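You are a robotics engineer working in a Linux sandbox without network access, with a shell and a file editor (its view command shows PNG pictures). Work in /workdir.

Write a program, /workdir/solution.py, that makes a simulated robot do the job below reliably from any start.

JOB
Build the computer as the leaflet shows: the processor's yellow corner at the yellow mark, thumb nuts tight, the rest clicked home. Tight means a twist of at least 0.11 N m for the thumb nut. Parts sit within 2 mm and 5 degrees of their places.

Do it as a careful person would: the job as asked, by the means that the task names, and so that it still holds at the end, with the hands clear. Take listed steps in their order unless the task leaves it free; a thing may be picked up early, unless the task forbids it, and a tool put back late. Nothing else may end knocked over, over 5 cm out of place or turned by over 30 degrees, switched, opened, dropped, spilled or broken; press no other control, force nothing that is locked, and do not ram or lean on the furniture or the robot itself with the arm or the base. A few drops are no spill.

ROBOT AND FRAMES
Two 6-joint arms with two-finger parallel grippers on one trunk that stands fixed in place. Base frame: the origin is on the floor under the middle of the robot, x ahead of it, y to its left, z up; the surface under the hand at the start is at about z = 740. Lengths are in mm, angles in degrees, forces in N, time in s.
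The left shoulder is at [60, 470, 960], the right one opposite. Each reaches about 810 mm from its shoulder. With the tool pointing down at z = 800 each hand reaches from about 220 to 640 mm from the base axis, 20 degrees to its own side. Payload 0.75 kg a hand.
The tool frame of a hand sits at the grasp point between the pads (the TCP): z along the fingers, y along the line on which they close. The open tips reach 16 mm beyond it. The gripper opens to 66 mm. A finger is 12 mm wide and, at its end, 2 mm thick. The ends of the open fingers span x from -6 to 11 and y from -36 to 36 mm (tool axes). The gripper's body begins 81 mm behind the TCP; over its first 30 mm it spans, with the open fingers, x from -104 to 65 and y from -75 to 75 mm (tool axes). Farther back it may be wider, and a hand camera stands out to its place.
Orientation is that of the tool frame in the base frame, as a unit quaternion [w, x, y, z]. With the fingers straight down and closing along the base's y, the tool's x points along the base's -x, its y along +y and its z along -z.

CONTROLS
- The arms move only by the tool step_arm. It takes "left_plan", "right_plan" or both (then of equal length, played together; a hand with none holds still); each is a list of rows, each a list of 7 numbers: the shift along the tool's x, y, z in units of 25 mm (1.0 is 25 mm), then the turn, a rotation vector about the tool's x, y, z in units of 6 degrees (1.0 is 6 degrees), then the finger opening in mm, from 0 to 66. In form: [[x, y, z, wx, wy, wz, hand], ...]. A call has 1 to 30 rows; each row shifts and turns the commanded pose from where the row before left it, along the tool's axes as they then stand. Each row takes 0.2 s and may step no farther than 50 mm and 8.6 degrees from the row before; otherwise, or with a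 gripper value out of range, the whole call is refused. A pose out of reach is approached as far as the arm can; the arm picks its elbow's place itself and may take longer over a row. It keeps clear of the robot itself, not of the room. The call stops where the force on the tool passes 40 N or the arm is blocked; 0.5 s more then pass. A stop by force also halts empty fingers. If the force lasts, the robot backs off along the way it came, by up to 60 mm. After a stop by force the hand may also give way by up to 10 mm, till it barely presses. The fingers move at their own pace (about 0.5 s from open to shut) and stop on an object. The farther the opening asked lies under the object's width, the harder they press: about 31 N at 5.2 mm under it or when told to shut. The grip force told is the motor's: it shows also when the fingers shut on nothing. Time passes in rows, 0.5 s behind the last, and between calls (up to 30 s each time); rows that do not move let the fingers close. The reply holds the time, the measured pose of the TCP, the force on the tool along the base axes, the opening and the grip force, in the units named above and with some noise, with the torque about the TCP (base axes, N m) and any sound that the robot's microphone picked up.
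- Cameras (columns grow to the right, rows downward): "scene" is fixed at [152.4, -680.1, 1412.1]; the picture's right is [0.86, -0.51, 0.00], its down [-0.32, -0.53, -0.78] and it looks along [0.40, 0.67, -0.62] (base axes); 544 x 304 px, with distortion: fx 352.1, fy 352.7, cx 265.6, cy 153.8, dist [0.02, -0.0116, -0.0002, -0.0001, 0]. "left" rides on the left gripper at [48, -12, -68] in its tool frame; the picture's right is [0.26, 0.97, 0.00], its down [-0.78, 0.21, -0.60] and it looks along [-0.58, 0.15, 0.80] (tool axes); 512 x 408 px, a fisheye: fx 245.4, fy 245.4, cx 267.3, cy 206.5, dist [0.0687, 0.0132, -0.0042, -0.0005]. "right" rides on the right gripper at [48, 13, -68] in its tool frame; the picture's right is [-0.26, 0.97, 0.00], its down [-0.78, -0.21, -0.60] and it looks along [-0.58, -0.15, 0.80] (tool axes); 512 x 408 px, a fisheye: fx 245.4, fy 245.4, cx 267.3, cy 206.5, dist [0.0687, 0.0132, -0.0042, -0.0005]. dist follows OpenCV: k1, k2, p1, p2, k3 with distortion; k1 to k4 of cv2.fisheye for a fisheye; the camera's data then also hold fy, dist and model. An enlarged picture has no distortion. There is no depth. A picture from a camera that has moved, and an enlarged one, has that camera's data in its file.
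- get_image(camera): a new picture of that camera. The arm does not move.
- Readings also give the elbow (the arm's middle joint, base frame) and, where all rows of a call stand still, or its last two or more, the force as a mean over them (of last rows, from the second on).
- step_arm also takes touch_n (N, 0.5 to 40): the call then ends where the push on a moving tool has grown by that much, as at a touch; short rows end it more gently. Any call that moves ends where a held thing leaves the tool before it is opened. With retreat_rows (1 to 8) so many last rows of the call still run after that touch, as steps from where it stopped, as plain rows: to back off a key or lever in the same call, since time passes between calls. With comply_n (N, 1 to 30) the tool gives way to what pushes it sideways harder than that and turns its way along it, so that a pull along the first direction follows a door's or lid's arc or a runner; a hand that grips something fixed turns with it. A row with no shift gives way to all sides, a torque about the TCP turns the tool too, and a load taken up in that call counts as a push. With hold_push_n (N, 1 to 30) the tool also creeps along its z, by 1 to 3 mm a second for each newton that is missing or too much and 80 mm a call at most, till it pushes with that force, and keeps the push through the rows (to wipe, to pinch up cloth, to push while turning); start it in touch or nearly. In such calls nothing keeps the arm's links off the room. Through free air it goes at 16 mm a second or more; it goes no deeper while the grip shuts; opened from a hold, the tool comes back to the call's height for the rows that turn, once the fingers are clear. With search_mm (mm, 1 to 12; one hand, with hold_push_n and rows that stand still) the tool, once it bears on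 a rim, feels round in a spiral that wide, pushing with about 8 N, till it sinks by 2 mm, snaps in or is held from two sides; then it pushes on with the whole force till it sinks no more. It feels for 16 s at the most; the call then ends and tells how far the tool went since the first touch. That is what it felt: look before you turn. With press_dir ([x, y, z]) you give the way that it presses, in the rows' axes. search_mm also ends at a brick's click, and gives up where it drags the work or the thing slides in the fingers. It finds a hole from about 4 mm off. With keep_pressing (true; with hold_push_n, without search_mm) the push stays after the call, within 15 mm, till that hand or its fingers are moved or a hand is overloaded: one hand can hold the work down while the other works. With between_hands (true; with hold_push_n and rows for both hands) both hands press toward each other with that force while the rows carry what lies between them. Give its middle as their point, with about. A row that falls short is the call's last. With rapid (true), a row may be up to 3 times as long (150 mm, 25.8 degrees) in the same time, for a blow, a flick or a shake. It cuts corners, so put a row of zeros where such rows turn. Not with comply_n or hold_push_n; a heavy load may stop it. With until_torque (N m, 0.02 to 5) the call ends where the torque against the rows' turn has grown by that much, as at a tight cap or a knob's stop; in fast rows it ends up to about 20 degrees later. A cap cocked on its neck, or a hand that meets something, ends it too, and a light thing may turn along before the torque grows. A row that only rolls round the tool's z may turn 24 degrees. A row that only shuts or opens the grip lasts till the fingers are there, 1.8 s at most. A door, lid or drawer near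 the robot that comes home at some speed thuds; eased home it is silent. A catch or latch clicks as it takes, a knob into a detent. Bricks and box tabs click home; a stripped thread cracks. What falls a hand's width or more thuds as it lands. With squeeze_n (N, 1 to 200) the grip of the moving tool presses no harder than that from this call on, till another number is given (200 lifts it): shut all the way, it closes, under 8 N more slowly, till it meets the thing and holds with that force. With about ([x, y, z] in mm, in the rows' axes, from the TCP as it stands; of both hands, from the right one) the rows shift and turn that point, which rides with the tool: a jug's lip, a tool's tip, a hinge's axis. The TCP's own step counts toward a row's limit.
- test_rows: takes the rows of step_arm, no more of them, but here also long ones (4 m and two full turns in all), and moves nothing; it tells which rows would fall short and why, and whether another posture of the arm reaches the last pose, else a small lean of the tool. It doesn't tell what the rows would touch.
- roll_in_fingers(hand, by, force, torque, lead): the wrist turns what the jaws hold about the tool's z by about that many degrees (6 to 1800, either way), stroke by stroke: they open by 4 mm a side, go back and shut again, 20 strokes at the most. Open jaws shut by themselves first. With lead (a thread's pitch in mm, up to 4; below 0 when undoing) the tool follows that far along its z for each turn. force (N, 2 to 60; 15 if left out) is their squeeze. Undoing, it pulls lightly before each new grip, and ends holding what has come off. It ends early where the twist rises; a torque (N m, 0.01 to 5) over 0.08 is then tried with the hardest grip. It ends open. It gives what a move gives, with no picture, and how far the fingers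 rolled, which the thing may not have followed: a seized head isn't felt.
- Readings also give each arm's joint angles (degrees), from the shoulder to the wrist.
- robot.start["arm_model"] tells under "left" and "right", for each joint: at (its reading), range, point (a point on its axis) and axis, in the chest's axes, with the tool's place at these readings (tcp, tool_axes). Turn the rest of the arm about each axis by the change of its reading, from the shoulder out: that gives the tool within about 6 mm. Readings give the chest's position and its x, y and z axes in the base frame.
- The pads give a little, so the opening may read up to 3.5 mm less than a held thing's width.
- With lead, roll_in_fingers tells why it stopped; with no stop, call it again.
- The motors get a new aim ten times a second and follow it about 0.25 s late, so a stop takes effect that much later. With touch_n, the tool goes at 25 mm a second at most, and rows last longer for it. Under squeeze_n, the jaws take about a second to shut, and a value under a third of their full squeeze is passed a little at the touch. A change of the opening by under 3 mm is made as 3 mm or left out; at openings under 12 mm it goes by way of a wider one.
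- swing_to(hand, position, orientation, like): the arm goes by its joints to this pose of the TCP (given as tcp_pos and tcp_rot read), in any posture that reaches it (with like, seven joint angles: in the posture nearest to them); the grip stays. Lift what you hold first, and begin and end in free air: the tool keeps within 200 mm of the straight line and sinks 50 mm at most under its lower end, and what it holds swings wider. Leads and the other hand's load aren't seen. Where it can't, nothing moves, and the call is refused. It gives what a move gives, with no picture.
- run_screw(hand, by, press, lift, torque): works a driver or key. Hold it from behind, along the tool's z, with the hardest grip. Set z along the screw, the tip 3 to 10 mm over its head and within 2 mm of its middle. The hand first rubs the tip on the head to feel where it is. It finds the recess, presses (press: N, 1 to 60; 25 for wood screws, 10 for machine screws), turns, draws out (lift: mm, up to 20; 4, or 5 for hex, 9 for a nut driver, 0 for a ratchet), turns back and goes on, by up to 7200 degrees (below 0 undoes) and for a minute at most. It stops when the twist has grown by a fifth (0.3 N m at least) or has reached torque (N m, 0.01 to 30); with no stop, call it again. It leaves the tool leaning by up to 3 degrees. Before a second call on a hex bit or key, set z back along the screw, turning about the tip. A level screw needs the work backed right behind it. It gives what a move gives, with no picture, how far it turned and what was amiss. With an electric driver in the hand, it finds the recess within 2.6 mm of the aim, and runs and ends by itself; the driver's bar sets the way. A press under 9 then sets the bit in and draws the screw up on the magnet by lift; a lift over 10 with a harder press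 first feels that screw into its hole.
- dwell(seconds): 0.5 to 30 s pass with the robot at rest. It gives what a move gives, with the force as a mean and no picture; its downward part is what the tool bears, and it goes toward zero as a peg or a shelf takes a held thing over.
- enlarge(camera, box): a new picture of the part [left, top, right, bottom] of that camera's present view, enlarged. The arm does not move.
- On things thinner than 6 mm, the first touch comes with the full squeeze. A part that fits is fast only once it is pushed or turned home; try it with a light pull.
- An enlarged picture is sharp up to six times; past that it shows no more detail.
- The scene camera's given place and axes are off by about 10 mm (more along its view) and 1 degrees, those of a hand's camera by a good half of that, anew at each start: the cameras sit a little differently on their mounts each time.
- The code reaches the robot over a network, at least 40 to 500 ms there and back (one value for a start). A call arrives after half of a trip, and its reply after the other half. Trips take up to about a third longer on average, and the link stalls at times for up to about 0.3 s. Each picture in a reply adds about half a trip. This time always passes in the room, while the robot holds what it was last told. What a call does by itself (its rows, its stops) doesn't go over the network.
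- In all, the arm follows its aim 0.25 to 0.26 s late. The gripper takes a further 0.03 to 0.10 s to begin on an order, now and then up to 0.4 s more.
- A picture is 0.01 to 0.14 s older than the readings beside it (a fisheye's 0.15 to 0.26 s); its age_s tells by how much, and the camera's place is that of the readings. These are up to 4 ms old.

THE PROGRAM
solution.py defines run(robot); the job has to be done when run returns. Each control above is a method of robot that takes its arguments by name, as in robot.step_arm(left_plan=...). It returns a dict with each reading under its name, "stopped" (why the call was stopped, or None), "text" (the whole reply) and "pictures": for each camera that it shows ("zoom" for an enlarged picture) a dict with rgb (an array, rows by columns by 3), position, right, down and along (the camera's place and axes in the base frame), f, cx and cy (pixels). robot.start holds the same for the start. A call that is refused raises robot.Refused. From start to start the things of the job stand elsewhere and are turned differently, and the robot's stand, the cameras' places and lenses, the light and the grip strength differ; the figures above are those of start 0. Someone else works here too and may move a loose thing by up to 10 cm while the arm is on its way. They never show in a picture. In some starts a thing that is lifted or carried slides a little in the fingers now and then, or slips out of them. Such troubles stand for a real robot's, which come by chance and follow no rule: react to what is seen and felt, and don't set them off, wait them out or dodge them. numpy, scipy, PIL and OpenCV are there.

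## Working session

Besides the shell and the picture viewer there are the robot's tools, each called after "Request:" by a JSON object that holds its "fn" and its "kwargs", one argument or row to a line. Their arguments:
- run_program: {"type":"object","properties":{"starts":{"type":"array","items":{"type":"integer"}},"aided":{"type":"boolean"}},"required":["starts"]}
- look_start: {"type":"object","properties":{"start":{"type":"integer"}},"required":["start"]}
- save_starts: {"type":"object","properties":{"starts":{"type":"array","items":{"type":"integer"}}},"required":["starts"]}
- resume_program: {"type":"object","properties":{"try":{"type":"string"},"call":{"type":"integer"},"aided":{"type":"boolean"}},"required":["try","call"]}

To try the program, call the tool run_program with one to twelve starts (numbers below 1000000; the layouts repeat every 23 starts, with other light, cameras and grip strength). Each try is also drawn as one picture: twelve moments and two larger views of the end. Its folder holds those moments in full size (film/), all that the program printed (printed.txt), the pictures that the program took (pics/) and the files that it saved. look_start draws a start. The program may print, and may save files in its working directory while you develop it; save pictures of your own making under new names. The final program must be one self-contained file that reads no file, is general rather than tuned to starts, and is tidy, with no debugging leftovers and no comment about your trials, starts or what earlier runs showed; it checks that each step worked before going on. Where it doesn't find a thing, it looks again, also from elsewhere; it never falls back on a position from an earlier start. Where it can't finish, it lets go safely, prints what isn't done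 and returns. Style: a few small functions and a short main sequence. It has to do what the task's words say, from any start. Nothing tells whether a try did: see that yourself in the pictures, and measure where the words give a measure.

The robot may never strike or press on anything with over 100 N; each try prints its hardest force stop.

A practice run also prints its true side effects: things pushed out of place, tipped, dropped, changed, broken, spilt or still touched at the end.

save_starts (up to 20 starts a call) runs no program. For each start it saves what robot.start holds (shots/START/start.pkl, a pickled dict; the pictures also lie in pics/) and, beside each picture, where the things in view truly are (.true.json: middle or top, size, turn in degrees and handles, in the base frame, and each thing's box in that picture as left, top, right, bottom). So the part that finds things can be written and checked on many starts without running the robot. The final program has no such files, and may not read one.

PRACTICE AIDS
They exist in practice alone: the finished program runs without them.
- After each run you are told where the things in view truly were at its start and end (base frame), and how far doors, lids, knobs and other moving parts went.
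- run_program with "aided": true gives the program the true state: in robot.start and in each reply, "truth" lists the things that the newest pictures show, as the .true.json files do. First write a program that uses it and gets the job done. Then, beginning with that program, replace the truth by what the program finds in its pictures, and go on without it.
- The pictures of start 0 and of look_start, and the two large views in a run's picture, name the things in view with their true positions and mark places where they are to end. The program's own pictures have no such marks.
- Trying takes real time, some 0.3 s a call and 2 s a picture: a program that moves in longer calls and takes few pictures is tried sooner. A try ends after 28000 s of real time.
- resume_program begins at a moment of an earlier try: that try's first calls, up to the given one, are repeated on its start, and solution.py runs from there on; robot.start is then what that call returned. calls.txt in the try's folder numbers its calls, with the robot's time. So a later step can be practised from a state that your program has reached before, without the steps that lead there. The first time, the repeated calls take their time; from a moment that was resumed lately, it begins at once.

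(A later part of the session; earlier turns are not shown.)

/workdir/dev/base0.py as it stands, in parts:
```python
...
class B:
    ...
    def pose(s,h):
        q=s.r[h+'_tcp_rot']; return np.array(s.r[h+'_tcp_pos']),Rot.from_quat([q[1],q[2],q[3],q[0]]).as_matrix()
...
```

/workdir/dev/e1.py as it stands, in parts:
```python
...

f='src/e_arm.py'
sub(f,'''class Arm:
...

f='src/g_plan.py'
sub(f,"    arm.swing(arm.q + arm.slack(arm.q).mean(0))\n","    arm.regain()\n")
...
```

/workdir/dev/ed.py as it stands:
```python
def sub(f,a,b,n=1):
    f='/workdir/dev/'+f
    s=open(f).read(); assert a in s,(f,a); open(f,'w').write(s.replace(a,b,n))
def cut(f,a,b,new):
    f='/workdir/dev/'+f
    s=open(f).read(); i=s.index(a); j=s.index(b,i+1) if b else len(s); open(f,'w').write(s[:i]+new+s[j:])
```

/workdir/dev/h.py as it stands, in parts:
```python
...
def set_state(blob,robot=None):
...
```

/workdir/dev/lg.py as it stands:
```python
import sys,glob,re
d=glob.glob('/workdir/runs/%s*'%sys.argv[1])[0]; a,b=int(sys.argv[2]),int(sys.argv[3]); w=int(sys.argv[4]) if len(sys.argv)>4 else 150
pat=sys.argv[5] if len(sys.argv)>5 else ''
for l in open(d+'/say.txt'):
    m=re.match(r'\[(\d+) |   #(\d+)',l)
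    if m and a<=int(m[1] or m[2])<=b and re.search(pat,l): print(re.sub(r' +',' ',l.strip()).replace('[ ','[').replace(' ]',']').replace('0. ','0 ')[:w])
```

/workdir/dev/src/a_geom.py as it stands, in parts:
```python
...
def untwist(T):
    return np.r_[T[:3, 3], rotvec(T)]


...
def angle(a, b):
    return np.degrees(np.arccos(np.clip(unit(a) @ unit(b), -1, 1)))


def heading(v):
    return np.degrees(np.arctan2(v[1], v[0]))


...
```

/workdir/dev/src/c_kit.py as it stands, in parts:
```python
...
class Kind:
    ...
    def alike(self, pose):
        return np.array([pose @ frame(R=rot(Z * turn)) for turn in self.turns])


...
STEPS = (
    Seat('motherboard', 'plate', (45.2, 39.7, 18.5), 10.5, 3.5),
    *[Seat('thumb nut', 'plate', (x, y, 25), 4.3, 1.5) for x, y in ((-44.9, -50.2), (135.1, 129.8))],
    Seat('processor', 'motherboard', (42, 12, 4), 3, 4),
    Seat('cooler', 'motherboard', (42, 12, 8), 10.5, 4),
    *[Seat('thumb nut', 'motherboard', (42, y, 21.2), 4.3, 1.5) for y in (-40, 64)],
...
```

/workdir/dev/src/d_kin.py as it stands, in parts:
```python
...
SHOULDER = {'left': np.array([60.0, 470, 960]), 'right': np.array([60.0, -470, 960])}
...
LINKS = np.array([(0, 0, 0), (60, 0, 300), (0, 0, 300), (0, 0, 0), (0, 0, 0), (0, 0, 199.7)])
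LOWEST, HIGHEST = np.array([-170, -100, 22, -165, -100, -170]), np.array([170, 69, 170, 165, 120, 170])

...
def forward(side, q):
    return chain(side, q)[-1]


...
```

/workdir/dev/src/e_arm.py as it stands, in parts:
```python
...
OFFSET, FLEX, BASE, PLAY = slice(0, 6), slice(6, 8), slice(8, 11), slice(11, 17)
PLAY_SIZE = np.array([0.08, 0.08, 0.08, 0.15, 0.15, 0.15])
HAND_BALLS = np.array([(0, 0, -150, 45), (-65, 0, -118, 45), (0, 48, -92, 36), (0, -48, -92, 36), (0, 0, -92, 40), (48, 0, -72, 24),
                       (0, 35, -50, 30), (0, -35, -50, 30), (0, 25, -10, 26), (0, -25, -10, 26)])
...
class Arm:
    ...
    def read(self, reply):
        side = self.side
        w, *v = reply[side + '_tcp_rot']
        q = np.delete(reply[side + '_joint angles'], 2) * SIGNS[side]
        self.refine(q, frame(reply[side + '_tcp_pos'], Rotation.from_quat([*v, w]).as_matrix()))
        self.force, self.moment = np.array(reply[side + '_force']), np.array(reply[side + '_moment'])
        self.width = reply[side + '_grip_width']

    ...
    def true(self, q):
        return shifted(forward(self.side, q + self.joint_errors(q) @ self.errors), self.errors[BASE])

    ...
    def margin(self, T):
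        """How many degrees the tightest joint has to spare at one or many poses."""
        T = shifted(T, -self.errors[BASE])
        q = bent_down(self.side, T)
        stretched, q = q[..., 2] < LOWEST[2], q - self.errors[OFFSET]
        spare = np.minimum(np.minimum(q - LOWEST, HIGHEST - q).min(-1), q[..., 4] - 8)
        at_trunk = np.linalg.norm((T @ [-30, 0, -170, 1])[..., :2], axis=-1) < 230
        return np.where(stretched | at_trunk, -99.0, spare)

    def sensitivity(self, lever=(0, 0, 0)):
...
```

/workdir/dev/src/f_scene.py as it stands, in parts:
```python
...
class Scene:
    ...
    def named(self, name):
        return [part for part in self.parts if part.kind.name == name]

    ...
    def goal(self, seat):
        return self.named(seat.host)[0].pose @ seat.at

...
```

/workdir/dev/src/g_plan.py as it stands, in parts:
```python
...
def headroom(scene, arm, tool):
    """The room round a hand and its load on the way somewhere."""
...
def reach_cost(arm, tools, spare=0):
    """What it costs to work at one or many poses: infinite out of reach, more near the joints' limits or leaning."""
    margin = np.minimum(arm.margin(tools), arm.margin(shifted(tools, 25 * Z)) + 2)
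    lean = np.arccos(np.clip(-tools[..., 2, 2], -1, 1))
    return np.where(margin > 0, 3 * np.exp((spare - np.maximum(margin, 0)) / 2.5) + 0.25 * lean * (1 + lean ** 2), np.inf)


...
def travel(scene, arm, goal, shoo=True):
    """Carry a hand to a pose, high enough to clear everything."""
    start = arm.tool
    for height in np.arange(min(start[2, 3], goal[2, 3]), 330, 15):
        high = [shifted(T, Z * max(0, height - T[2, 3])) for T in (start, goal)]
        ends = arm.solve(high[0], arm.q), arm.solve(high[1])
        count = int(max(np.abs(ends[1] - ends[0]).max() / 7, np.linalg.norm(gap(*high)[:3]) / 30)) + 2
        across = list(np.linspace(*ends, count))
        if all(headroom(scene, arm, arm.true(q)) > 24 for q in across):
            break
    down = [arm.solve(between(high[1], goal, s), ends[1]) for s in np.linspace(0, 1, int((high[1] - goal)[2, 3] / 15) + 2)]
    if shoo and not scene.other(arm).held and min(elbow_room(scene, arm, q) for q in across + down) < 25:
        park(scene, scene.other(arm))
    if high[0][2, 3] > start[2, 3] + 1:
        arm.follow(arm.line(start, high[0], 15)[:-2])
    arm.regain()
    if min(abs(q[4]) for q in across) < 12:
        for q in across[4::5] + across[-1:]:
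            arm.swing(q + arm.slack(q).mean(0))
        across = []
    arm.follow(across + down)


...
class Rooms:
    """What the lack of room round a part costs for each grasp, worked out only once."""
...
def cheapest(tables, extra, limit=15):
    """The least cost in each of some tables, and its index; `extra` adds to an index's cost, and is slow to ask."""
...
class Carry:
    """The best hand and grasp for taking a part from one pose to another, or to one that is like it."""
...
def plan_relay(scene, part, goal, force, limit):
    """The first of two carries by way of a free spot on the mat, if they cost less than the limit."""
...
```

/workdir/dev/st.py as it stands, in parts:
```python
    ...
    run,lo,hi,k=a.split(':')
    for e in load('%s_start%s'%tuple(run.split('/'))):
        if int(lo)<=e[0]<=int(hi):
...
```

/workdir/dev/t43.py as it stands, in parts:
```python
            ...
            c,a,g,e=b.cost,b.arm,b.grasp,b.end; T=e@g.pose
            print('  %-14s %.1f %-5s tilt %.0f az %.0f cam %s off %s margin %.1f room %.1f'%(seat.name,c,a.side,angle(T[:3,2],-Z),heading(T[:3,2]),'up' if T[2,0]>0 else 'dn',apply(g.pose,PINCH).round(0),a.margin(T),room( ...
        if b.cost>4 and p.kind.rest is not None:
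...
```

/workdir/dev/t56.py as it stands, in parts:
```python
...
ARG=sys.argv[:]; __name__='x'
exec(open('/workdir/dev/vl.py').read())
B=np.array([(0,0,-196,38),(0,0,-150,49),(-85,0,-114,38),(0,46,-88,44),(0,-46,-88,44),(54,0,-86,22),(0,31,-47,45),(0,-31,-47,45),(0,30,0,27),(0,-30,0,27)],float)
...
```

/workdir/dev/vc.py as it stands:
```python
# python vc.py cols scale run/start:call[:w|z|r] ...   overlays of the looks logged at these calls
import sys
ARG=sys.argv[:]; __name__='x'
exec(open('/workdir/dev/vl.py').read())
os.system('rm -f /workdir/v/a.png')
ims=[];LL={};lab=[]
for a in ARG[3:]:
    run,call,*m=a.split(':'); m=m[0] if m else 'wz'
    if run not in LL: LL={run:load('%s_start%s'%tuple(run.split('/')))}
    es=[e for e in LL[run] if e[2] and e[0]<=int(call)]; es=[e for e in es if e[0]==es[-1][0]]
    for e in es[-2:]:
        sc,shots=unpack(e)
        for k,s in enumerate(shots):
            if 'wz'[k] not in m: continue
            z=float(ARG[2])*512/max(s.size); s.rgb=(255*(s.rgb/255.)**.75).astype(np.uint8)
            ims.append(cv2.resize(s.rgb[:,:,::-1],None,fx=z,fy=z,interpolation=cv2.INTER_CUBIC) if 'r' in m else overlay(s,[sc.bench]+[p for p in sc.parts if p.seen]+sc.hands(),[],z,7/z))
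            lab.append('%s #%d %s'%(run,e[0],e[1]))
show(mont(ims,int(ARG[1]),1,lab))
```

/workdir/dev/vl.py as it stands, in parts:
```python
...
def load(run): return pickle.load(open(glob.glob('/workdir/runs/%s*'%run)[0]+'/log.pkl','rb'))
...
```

```bash
cd /workdir/dev; cat > e3.py <<'E'
from ed import *
sub('src/d_kin.py',"np.array([170, 69, 170, 165, 120, 170])","np.array([170, 69, 153, 165, 120, 170])")
f='src/e_arm.py'
cut(f,'HAND_BALLS = ','CLOUD','''HAND_BALLS = np.array([(0, 0, -196, 38), (0, 0, -150, 49), (-85, 0, -114, 38), (54, 0, -86, 22),
                       *[(0, s * y, z, r) for s in (1, -1) for y, z, r in ((46, -88, 44), (31, -47, 42), (30, 0, 27))]])
PLATFORM, PEDESTAL = np.array([162, 823]), np.array([90, 903])
''')
sub(f,'''        at_trunk = np.linalg.norm((T @ [-30, 0, -170, 1])[..., :2], axis=-1) < 230
        return np.where(stretched | at_trunk, -99.0, spare)
''','''        return np.where(stretched, -99.0, np.minimum(spare, self.clearance(T) / 2.5 - 5))

    def clearance(self, T):
        """The room between the hand, at poses in the base frame, and the robot's platform or the arm's pedestal."""
        balls = HAND_BALLS[:, :3] @ T[..., :3, :3].swapaxes(-1, -2) + T[..., None, :3, 3]
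        out = np.linalg.norm(balls[..., :2] - SHOULDER[self.side][:2], axis=-1)
        beyond = np.array([balls[..., ::2] - PLATFORM, np.stack([out, balls[..., 2]], -1) - PEDESTAL])
        return (np.linalg.norm(np.maximum(beyond, 0), axis=-1) - HAND_BALLS[:, 3]).min((0, -1))
''')
sub(f,'''        """How many degrees the tightest joint has to spare at one or many poses."""''','''        """How many degrees the tightest joint has to spare at one or many poses; nearness to the robot counts too."""''')
sub('src/g_plan.py',"if all(headroom(scene, arm, arm.true(q)) > 24 for q in across):","if all(headroom(scene, arm, arm.true(q)) > 24 and arm.clearance(forward(arm.side, q)) > 10 for q in across):")
E
python e3.py; cat > t57.py <<'E'
import sys
ARG=sys.argv[:]; __name__='x'
exec(open('/workdir/dev/vl.py').read())
say=lambda *a: None
for a in ARG[1:]:
    run,call,k,pi=a.split(':'); seat=STEPS[int(k)]
    sc=set_state([e for e in load('%s_start%s'%tuple(run.split('/'))) if e[0]<=int(call)][-1][3])
    parts=[sc.parts[int(pi)]] if pi else [p for p in sc.named(seat.name) if not p.fitted]
    print(a,'plate',untwist(sc.parts[0].pose)[[0,1,5]],'kit',-sc.arms[0].errors[BASE])
    for part in parts:
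        kind=part.kind; rooms=Rooms(sc,part); t=time.time()
        print(' part',sc.parts.index(part),part.middle,part.pose[:3,2],'yaw %.0f'%heading(part.pose[:3,0]),part.seen)
        for name,poses in (('start',[part.pose]),('goal',kind.alike(sc.goal(seat))[:4 if len(kind.turns)<5 else 1])):
            for ai,arm in enumerate(sc.arms):
                c=np.array([reach_cost(arm,p@kind.tools,seat.force/10*(name=='goal'))+kind.costs for p in poses])
                (best,),((e,g),)=cheapest([c],lambda e,g: rooms(ai,poses[e],g),15)
                print('   ',name,arm.side,'reach %.1f'%c.min(),'with room %.1f'%best,'tilt %.0f'%angle((poses[e]@kind.tools[g])[:3,2],-Z))
        c=Carry(sc,part,part.pose,sc.goal(seat),seat.force); t1=time.time()
        r=plan_relay(sc,part,sc.goal(seat),seat.force,min(c.cost-1.5,15)) if kind.rest is not None and c.cost>4 else None
        print('    direct %.1f'%c.cost,'relay',r and (round(r.cost,1),r.arm.side,untwist(r.end).round(0)),'t %.0f %.0f'%(t1-t,time.time()-t1))
E
python t57.py 042/166:797:7:9 042/171:837:7:9 042/165:884:7:9 042/183:719:1: 042/183:1248:6:
```

```text
042/166:797:7:9 plate [-2.09 29.54 11.8 ] kit [497.54 -68.28 748.57]
 part 9 [-161.44 -365.14   -0.78] [-0.67 -0.71 -0.21] yaw 45 True
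    start left reach inf with room inf tilt 95
    start right reach 3.7 with room inf tilt 95
    goal left reach 0.2 with room 1.0 tilt 20
    goal right reach inf with room inf tilt 65
    direct inf relay None t 1 22
042/171:837:7:9 plate [-8.96 45.11 -2.37] kit [496.53 -20.17 748.84]
 part 9 [-150.79 -404.06   -5.16] [-0.09 -0.87 -0.49] yaw 84 True
    start left reach inf with room inf tilt 102
    start right reach inf with room inf tilt 102
    goal left reach 0.1 with room 1.0 tilt 20
    goal right reach 6.8 with room inf tilt 65
    direct inf relay None t 1 1
042/165:884:7:9 plate [-20.75  36.93   2.38] kit [498.24 -20.85 748.8 ]
 part 9 [-188.32   95.82   -2.13] [-0.43  0.04  0.9 ] yaw 175 True
    start left reach 0.4 with room inf tilt 68
    start right reach 1.0 with room inf tilt 68
    goal left reach 0.1 with room 1.0 tilt 20
    goal right reach 7.4 with room inf tilt 65
    direct inf relay None t 2 43
042/183:719:1: plate [ 2.44  2.53 -0.81] kit [494.82  81.68 748.48]
 part 4 [-120.   135.    21.5] [0. 0. 1.] yaw 0 True
    start left reach 0.0 with room 0.0 tilt 0
    start right reach inf with room inf tilt 90
    goal left reach 0.0 with room 0.1 tilt 0
    goal right reach 0.1 with room 0.1 tilt 20
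    direct 0.1 relay None t 0 0
 part 5 [-144.82   76.73    6.6 ] [ 0.98 -0.19  0.11] yaw -11 True
    start left reach 0.0 with room 0.5 tilt 6
    start right reach 0.5 with room inf tilt 6
    goal left reach 0.0 with room 0.1 tilt 0
    goal right reach 0.1 with room 0.1 tilt 20
    direct 2.2 relay None t 1 0
 part 6 [-201.08  -65.16   -1.2 ] [-0.99 -0.16  0.03] yaw -171 True
    start left reach 0.0 with room inf tilt 2
    start right reach 0.0 with room inf tilt 2
    goal left reach 0.0 with room 0.1 tilt 0
    goal right reach 0.1 with room 0.1 tilt 20
    direct inf relay None t 0 18
 part 7 [-199.66  -44.07    2.33] [-0.99 -0.   -0.13] yaw 0 True
    start left reach 0.1 with room inf tilt 8
    start right reach 0.1 with room inf tilt 8
    goal left reach 0.0 with room 0.1 tilt 0
    goal right reach 0.1 with room 0.1 tilt 20
    direct inf relay None t 0 15
042/183:1248:6: plate [-2.2   3.66  0.67] kit [495.02  82.22 749.15]
 part 6 [-202.55  -64.43   -0.53] [-0.99 -0.1   0.11] yaw -174 True
    start left reach 0.0 with room inf tilt 6
    start right reach 0.0 with room inf tilt 6
    goal left reach 0.0 with room 0.1 tilt 10
    goal right reach inf with room inf tilt 90
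    direct inf relay None t 0 19
 part 7 [-199.66  -44.07    2.33] [-0.99 -0.   -0.13] yaw 0 True
    start left reach 0.1 with room inf tilt 8
    start right reach 0.1 with room inf tilt 8
    goal left reach 0.0 with room 0.1 tilt 10
    goal right reach inf with room inf tilt 90
    direct inf relay None t 0 16
```

```bash
cd /workdir/dev; P='INSTALL|lifted|sight|peck|TROU|set down|press|heard'; python lg.py 042_start165 1295 1360 140 "$P"; echo; python lg.py 042_start171 1205 1265 140 "$P"; echo; python lg.py 042_start183 1745 1830 140 "$P"; echo;  python lg.py 042_start181 1870 1902 140 "$P"
```

```text
[1306 2617s] lifted True 11.0 [0.08 -5.49 0.81 -1.36 -0.03 0.13] [0.1 -0.1 -1.8]
[1315 2630s] sight True [True, True] [-1.35 9.95 15.22 7.92 0.06 -0.69] [0.36 -4.36 6.35 -8.85 -0.08 0.58]
[1324 2641s] sight True [True, True] [0.58 2.85 7.85 2.61 -0.39 -0.64] [0.45 -3.65 7.81 -11.41 0.31 0.78]
[1334 2651s] sight True [True, True] [-0.13 11.22 9.15 9.39 0.98 0.92] [-0.51 -5.06 11.73 -20.69 -0.28 -0.2]
[1334 2651s] TROUBLE the sound card has slid too far in the fingers
[1358 2685s] set down 0 0.58 [1.57 -0.64 -2.42 0.05 -0.55 -1.35]

[1207 2223s] lifted True 11.2 [0.2 -1.75 1.73 -0.26 0.43 0.13] [0.1 -0.5 -2.7]
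[1216 2234s] sight True [True, True] [-2.83 4.26 18.49 0.49 0.01 0.29] [0.05 -3.7 1.17 -0.75 0.32 0.07]
[1223 2240s] sight True [True, True] [-0.06 1.3 10.41 1.75 -0.38 0.34] [0 -3.79 0.7 -2.53 0.33 0.17]
[1231 2246s] sight True [True, True] [-0.02 0.07 8.21 -1.37 -0.11 -0.47] [0.12 -4.75 1.56 -1.05 0.49 0.33]
[1238 2251s] sight True [True, True] [-1.19 5.76 8.93 11.09 0.49 -1.47] [0.69 -1.06 4.79 -12.14 -0.43 1.71]
[1238 2251s] TROUBLE the sound card has slid too far in the fingers
[1262 2279s] set down 0 3.2 [1.59 1.88 0.2 0.98 0.49 -0.06]

[1746 3247s] sight True [True, True] [-2.61 -2.84 2.51 3.81 -11.36 -2.39] [-39.16 -1.64 10.15 -0.74 25.81 0.3]
[1752 3260s] peck 1 [-14.48 -18.15 -6.66 0.64 -0.54 -0.07] [-3.1 -3. -0.2]
[1753 3262s] press 8 [43.98 -98.6 -1.75] [1. 0.4 1.6] 6.0 70.18
[1754 3264s] press 14 [37.25 -100.6 -8.11] [1.7 -1.5 5.] 6.0 70.06
[1755 3266s] press 20 [32.38 -103.08 -10.21] [3.6 0.7 9.9] 6.0 69.58
[1756 3268s] press 26 [26.62 -105.28 -12.28] [2.7 0.6 12.3] 6.0 68.75
[1762 3273s] sight True [True, True] [-34.23 -31.64 -15.55 0.06 0.04 -0.56] [-39.2 0.81 -2.24 0.34 32.55 0.27]
[1767 3284s] peck 2 [-26.26 -31.09 -1.52 0.59 -0.39 -0.28] [-2.2 -1.9 0.]
[1768 3286s] press 8 [33.63 -109.12 11.26] [1.1 1.1 -2.2] 6.0 71.0
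[1769 3288s] press 14 [27.36 -110.7 5.11] [-0.1 -1. 2.] 6.0 70.72
[1770 3289s] press 20 [21.29 -113.25 2.1] [0.2 -1. 5.] 6.0 70.43
[1771 3291s] press 26 [15.67 -115.38 0.11] [2.2 0.4 7.5] 6.0 69.55
[1777 3296s] sight True [True, True] [-47.05 -37.92 -13.36 1.32 -0.3 0.06] [-39.32 0.7 -4.01 0.11 39.25 -0.49]
[1783 3309s] peck 3 [-42.78 -42.36 -3.95 0.7 -0.34 -0.01] [-3.5 0.2 2.7]
[1784 3311s] press 8 [17.58 -121.42 10.67] [-2.6 -2.8 0.4] 6.0 70.65
[1785 3313s] press 14 [14.62 -123.14 6.4] [3.9 3.3 7.3] 6.0 69.81
[1786 3315s] press 20 [12.79 -124.46 5.49] [4.5 1.9 12.4] 6.0 69.22
[1787 3317s] press 26 [10.67 -125.97 3.87] [6.9 3.7 15.5] 6.0 68.61
[1793 3322s] sight True [True, True] [-52.4 -49.39 -13.43 2.27 0.16 -0.76] [-40.61 0.76 -4.67 0.05 43.94 -0.66]
[1800 3334s] sight False [True, True] [-52.09 -52. 9.41 0.16 -0.29 -0.65] [-40.61 -0 -4.67 0 43.94 -0.]
[1800 3334s] TROUBLE the memory stick has slid too far in the fingers
[1826 3373s] set down 0 3.73 [1.47 -0.68 0.73 0.95 -2.39 -0.84]

[1874 3087s] INSTALL sound card right 0.67 [0 -13.57 48.9 -104.09 -104.09 -37.89] 40.0 10.353632955281007
[1899 3127s] lifted True 11.2 [0.23 -1.76 0.08 -0.81 0.94 0.03] [0.5 0 -3.3]
[1900 3130s] TROUBLE the sound card slipped out of the fingers
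```

```bash
cd /workdir/dev; grep -H "strokes\|screwed" ../runs/042*/say.txt | sed -E 's/.*start([0-9]+).say.txt:\[([0-9]+) [0-9]+s\]/\1 \2/; s/np.float64\(([-0-9]+\.[0-9])[0-9e-]*\)/\1/g' | awk '/strokes/{s=$1" "$2" "$4" "$5" t"$6} /screwed/{$1=$2=$3=""; print s,$0}'
```

```text
162 244 right 182 t0.0    True -0.74 True (0.4, -0.4, 1.4)
162 364 left 91 t35.0    True -0.71 True (0.3, -0.2, 0.1)
164 278 right 182 t0.0    True -0.74 True (0.8, -0.8, 0.6)
164 409 left 98 t45.0    True -0.76 True (0.5, 0.0, 0.1)
164 1003 left 140 t35.0    False -2.69 True (0.1, -0.2, 0.2)
165 198 right 182 t0.0    True -1.13 True (0.4, -0.6, 0.5)
165 319 left 112 t35.0    True -0.67 True (0.9, -0.5, 1.7)
165 654 left 98 t45.0    True -1.37 True (2.4, 0.9, 5.1)
165 818 left 154 t25.0    True -1.18 True (1.8, 0.6, 4.2)
166 183 right 182 t0.0    True -1.13 True (0.1, -0.7, 0.1)
166 302 left 119 t45.0    True -1.02 True (0.3, 0.0, 0.3)
166 575 right 91 t45.0    True -0.71 True (0.0, 0.0, 0.1)
166 727 left 133 t35.0    True -0.9 False (0.0, 0.0, 0.0)
168 351 right 182 t0.0    True -0.74 True (0.5, -0.5, 0.7)
168 482 left 98 t45.0    True 1.87 True (0.6, 1.4, 0.2)
168 803 right 77 t45.0    True -0.74 True (0.1, 0.2, 0.3)
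168 985 left 112 t45.0    True -1.83 False (0.0, 0.0, 0.0)
169 181 right 182 t15.0    True -1.13 True (0.6, -0.8, 0.6)
171 195 right 182 t0.0    True -0.74 True (0.1, -0.3, 0.6)
171 312 left 105 t45.0    True -0.74 True (0.4, -0.1, 0.0)
171 603 left 98 t45.0    True -0.76 True (0.6, 0.4, 0.3)
171 751 left 140 t25.0    False -2.69 True (0.1, -0.4, 0.1)
175 241 right 182 t0.0    True -0.74 True (0.1, -0.3, 0.7)
175 401 left 105 t45.0    True -0.74 True (0.6, -0.2, 0.2)
178 317 right 182 t0.0    True -1.13 True (0.5, -0.6, 0.3)
178 442 right 49 t45.0    True -0.62 True (0.8, -0.8, 0.2)
178 877 right 161 t25.0    True -1.12 True (0.3, 0.3, 0.3)
178 1019 right 105 t45.0    True -0.74 True (1.3, 0.4, 0.3)
181 477 left 112 t35.0    True -1.37 True (0.4, -0.7, 0.8)
181 1122 left 154 t35.0    True -1.18 True (0.9, 0.3, 2.1)
183 877 left 105 t35.0    True -0.74 True (0.5, -0.4, 0.2)
183 1176 left 126 t45.0    True -0.85 True (0.2, 0.0, 0.4)
```

```bash
cd /workdir/dev; python vc.py 4 0.72 042/165:1306:z 042/165:1315:z 042/165:1334:z 042/171:1231:z 042/171:1238:z 042/183:1746:z
```

```text
(no output)
```

View /workdir/v/a.png

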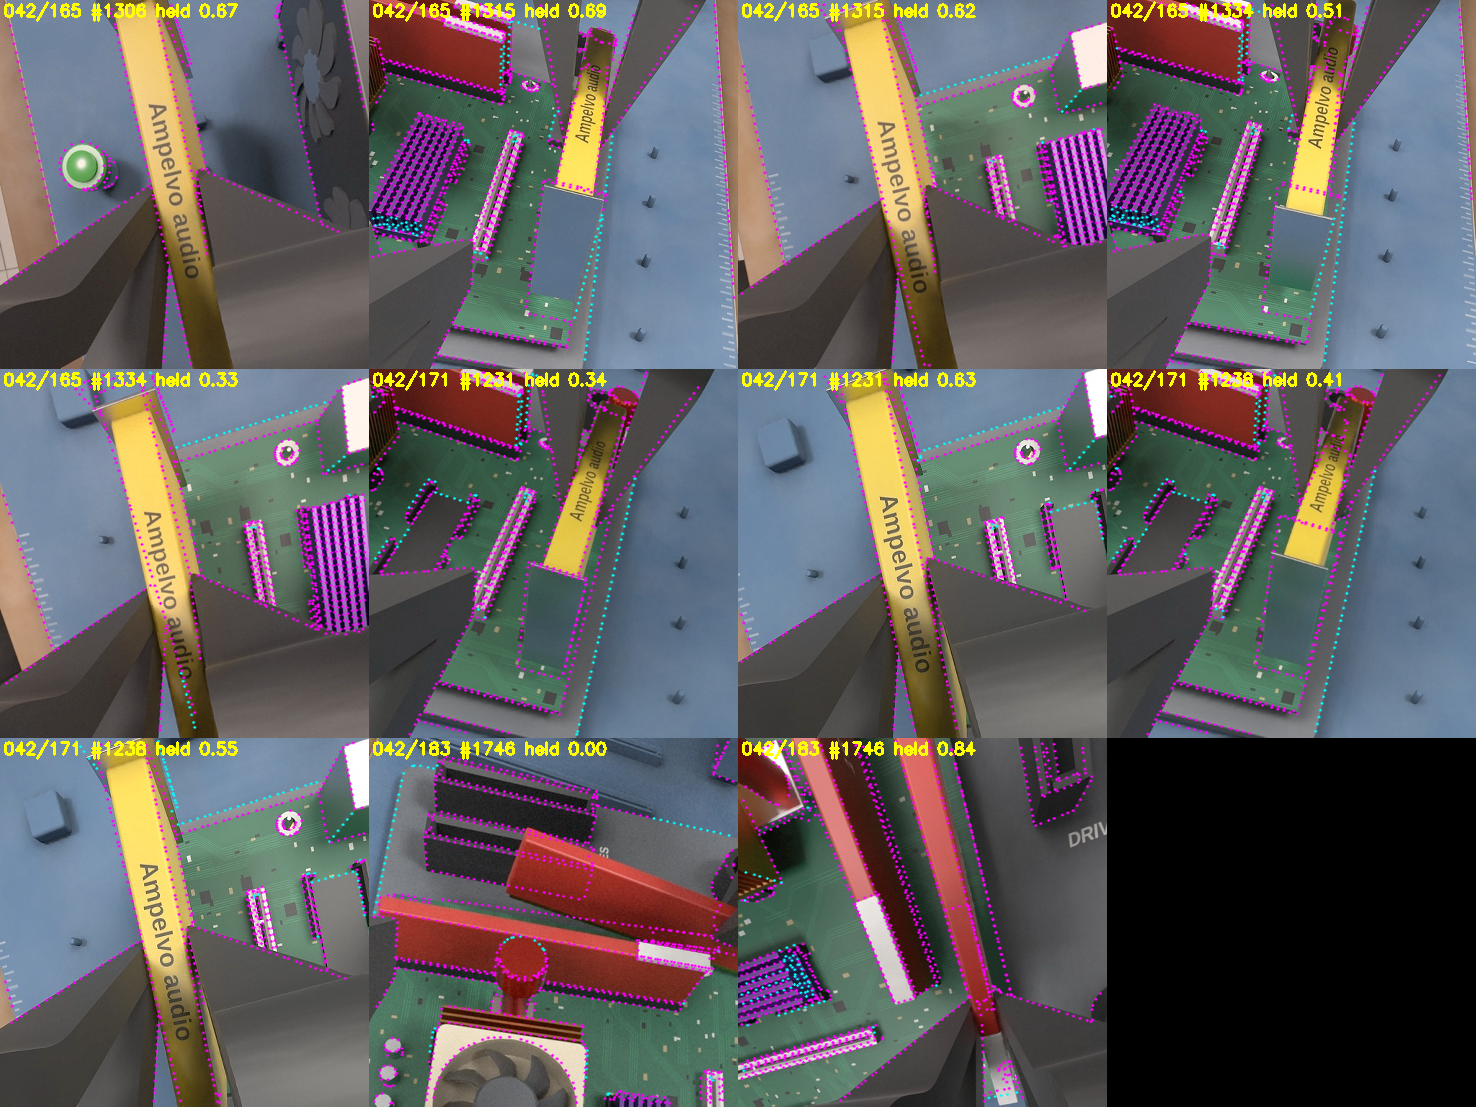

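```bash
cd /workdir/dev; P='INSTALL|lifted|sight|peck|TROU|set down|press|heard|DONE|DRAG|push'; python lg.py 042_start183 1690 1746 140 "$P"; echo; python lg.py 042_start163 30 200 140 "$P" | head -24; echo; python lg.py 042_start181 1290 1500 140 "$P"; echo; python lg.py 042_start162 60 130 140 "$P" | tail -5
```

```text
[1691 3173s] lifted False 6.0 [0.26 0 0.27 -0 0.08 -0.] [0.5 -0.3 -1.8]
[1700 3187s] sight True [True, True] [1.04 1.62 19.5 -1.21 -1.13 0.45] [0.18 -0.2 1.09 1.49 0.65 -0.4]
[1707 3195s] sight True [True, True] [1.05 -0.11 13.11 0.53 -0.77 -0.15] [-0.05 -0.04 0.28 1.01 1.12 -0.5]
[1715 3204s] sight True [True, True] [38.96 4.54 -4.51 0.89 -3.29 -0.95] [-36.12 -1.59 17.19 0.07 4.66 0.43]
[1723 3217s] sight True [True, True] [2.87 1.33 14.89 1.45 -3.35 -0.35] [-36.84 -1.35 16.6 -0.69 8. 0.57]
[1735 3234s] peck 0 [0.34 0.34 0 0.37 0.22 -0.3] [2.1 1.4 -0.5]
[1736 3236s] press 8 [60.01 -77.14 10.38] [1.2 1.7 3.4] 6.0 60.17
[1737 3238s] press 14 [57.72 -77.57 7.09] [0.8 -0.3 17.3] 6.0 60.3
[1738 3239s] press 20 [51.47 -78.52 2.22] [-1.2 -3.4 24.] 6.0 60.36
[1739 3241s] press 26 [49.12 -80.13 -2.14] [4.6 0.8 26.3] 6.0 60.37
[1746 3247s] sight True [True, True] [-2.61 -2.84 2.51 3.81 -11.36 -2.39] [-39.16 -1.64 10.15 -0.74 25.81 0.3]

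[34 63s] INSTALL motherboard left 0.42 [5.24 88.1 22.52 175.73 -0 38.96] 25.0 7.623368455516996
[56 120s] lifted True 23.5 [-0.53 -0.01 -0.23 0 0.05 0.08] [0.1 -0.7 -5.3]
[65 134s] sight False [False, True] [3.67 -2.23 35. -0.44 -1.1 0.21] [-0.53 0 -0.23 0 0.05 0.]
[76 148s] sight True [False, True] [-9.14 -5.55 17.06 -0.07 15.51 1.2] [0.47 -0.42 -0.53 0.06 -14.83 -1.4]
[87 162s] sight True [False, True] [-8.68 -3.61 15.58 0.94 7.8 -1.61] [1.17 -0.6 -0.25 -0.89 -22.38 0.12]
[98 174s] sight True [True, True] [0.35 1.82 14.68 0.1 1.65 0.14] [1.23 -0.49 -0.05 -0.86 -23.9 -0.04]
[108 185s] peck 0 [0.49 -1.12 9.17 -1.38 -1.65 -0.21] [-1. -0.5 1.5]
[126 202s] peck 1 [0.04 -1.79 8.96 -1.81 -2.64 1.17] [-0.5 1.9 0.8]
[140 216s] peck 2 [-0.77 -1.3 14.94 -0.99 -1.57 0.46] [2. -2.3 -2.9]
[150 226s] peck 3 [0.93 -1.16 9.04 -0.2 -0.67 0.05] [1.2 -2.9 0.4]
[158 232s] sight True [True, True] [0.12 1.87 15.53 -0.13 0.5 0.14] [1.75 -0.3 0.29 -0.36 -24.04 -0.06]
[168 242s] sight True [True, True] [0.36 0.87 15.69 0.23 -0.39 -0.23] [1.88 -0.29 0.33 -0.39 -23.99 -0.1]
[175 249s] peck 4 [0.4 -0.58 10.16 -0.67 -0.8 -0.52] [1.7 -1.9 -2.1]
[184 258s] peck 5 [0.29 0.12 9.43 -0.32 -0.32 -0.74] [-0.8 0.8 -2.2]
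[198 272s] peck 6 [-0.02 -0.44 12.81 -0.32 -0.3 -0.67] [-0.6 0.8 -4.7]

[1290 2258s] press 20 [13.97 101.34 19.9] [1.3 -0.8 24.1] 20.9 49.07
[1291 2260s] press 26 [14.07 101.67 18.96] [2.7 -3.3 30.6] 20.9 49.11
[1298 2264s] sight True [True, True] [0.05 0.33 0.55 -1.74 0.1 -0.38] [0.03 -0.39 -1.44 1.72 -0.68 -0.44]
[1307 2274s] DONE heat sink True False [0.11 0.16 0.79 0.12 0 -0.22]
[1307 2274s] push left 0.2 15.0
[1330 2307s] press 8 [14.78 100.1 36.38] [0 0.3 11.6] 0.0 49.61
[1331 2308s] press 14 [14.79 100.12 36.05] [-0.1 0 18.2] 0.0 49.91
#1332 step_arm: heard: snap
[1332 2310s] press 20 [15.33 99.91 35.07] [1.1 -2. 23.2] 0.0 50.08
[1335 2315s] INSTALL fan left 0.6 [0 7.42 19.59 110.4 -110.4 29.58] 30.0 14.369330858275347
[1359 2348s] lifted True 49.0 [0.25 -1.62 1.5 -0.23 -0.02 -0.06] [-1. 0 -1.1]
#1362 step_arm: heard: thud | stopped in row 9 (left hand): the held thing left the tool; the commanded pose is now the measured one
[1362 2354s] TROUBLE the fan slipped out of the fingers
[1394 2406s] INSTALL fan left 0.49 [0 7.42 19.59 110.4 -110.4 29.58] 30.0 14.557738296978592
[1417 2438s] lifted False 49.0 [-0 -0.81 -0.34 -0.16 0 0.] [0.7 -0.7 -2.2]
[1427 2456s] sight True [True, True] [2.93 0.72 19.37 0.06 -0.37 0.03] [0.07 -0.33 -0.39 -0.21 0.04 0.16]
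[1435 2463s] sight True [True, True] [-0.16 0.21 8.34 0.08 0.09 0.03] [0.05 -0.46 -0.46 -0.31 0.04 0.15]
[1442 2470s] peck 0 [-0.09 -0.23 -0.69 0.03 0.23 -0.34] [-4.9 2.4 1.5]
[1443 2472s] press 8 [71.03 86.64 57.49] [1.4 -2.4 13.7] 49.0 54.44
[1444 2473s] press 14 [71. 86.65 57.39] [2. -0.4 17.3] 49.0 54.49
[1445 2475s] press 20 [70.84 86.8 57.24] [2.3 -1.6 23.2] 49.0 54.52
[1446 2476s] press 26 [70.83 86.67 57.13] [3.9 -1.6 28.7] 49.0 54.55
[1453 2481s] sight True [True, True] [-0.11 0.15 0.13 0.17 0.06 -0.2] [0 -0.4 -1.01 0.38 0.1 0.13]
[1462 2490s] DONE fan True False [-0.28 0.01 0.38 0.1 0.09 -0.14]
[1462 2490s] push left 0.42 30.0
[1479 2514s] press 8 [71.14 87.43 72.91] [-1.1 2.1 11.3] 0.0 48.45
[1480 2516s] press 14 [71.14 87.44 72.73] [-0.3 -0.1 17.2] 0.0 48.6
[1481 2517s] press 20 [71.22 87.47 72.59] [1.4 -1.3 21.9] 0.0 48.84
[1482 2519s] press 26 [71.13 87.49 72.3] [4.7 -3.9 29.6] 0.0 48.86
[1483 2520s] press 32 [71.06 87.52 72.22] [3.9 -3.4 33.] 0.0 48.96
[1485 2524s] TROUBLE the fan does not click

[100 157s] peck 0 [1.22 -0.88 8.95 -1.2 -1.54 -0.69] [4.3 -1.9 0.4]
[112 169s] peck 1 [-0.34 -0.34 -0.24 0.16 0.41 -0.4] [1.9 -1.3 -3.6]
[119 174s] sight True [True, True] [-0.54 0.46 -0.62 0.24 0.52 -0.05] [-1.39 0.74 1.86 -0.06 -0.15 -0.06]
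[128 185s] DONE motherboard True False [-1.42 2.02 -2.22 0.01 0.19 0.01]
[128 185s] TROUBLE the motherboard does not sit right
```

```bash
cd /workdir/dev; python lg.py 042_start181 1363 1394 140 'study|found'; python lg.py 042_start168 595 660 170 'INSTALL|lifted|TROU|heard|study|found'; python lg.py 042_start163 485 530 170 'INSTALL|lifted|TROU|heard|study|found'; python vc.py 3 0.9 042/181:1359:zr 042/181:1417:zr 042/163:168:z 042/162:128:z
```

```text
[1375 2371s] study 0.48 [-128.21 -79.92 8.21] [-0 0 1.] 9.36
[1381 2379s] study 0.46 [-128.14 -80.14 7.89] [0 -0.01 1.] 9.4
[1386 2390s] study 0.4 [-128.14 -80.14 7.89] [0 -0.01 1.] 9.4
[1394 2406s] study 0.44 [-127.64 -79.9 7.56] [-0.01 -0 1.] 9.29
[605 1069s] INSTALL cooler left 1.0 [0 9.05 30.16 100.84 -100.84 41.77] 45.0 5.385993200567704
[627 1098s] TROUBLE the cooler slipped out of the fingers
[642 1120s] study 0.64 [-115.44 329.81 18.7] [0 0.01 1.] 0.08
[647 1127s] study 0.52 [-114.94 329.9 18.88] [0.01 0.01 1.] 0.54
[652 1135s] study 0.57 [-115.11 328.94 19.83] [0.01 0.01 1.] 0.35
[652 1135s] INSTALL cooler left 1.01 [0 9.05 30.16 100.84 -100.84 41.77] 45.0 5.3838882530414836
[490 569s] study 0.83 [49.86 289.1 26.6] [-0 -0 1.] -1.33
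[495 579s] study 0.74 [50.09 288.94 26.74] [-0 -0 1.] -1.47
[495 579s] INSTALL motherboard left 0.45 [4.58 88.1 22.09 173.87 -0 46.59] 30.0 9.959660291711167
[515 610s] TROUBLE the motherboard slipped out of the fingers
[530 632s] study 0.83 [49.6 290.45 26.97] [-0 -0 1.] -1.04
```

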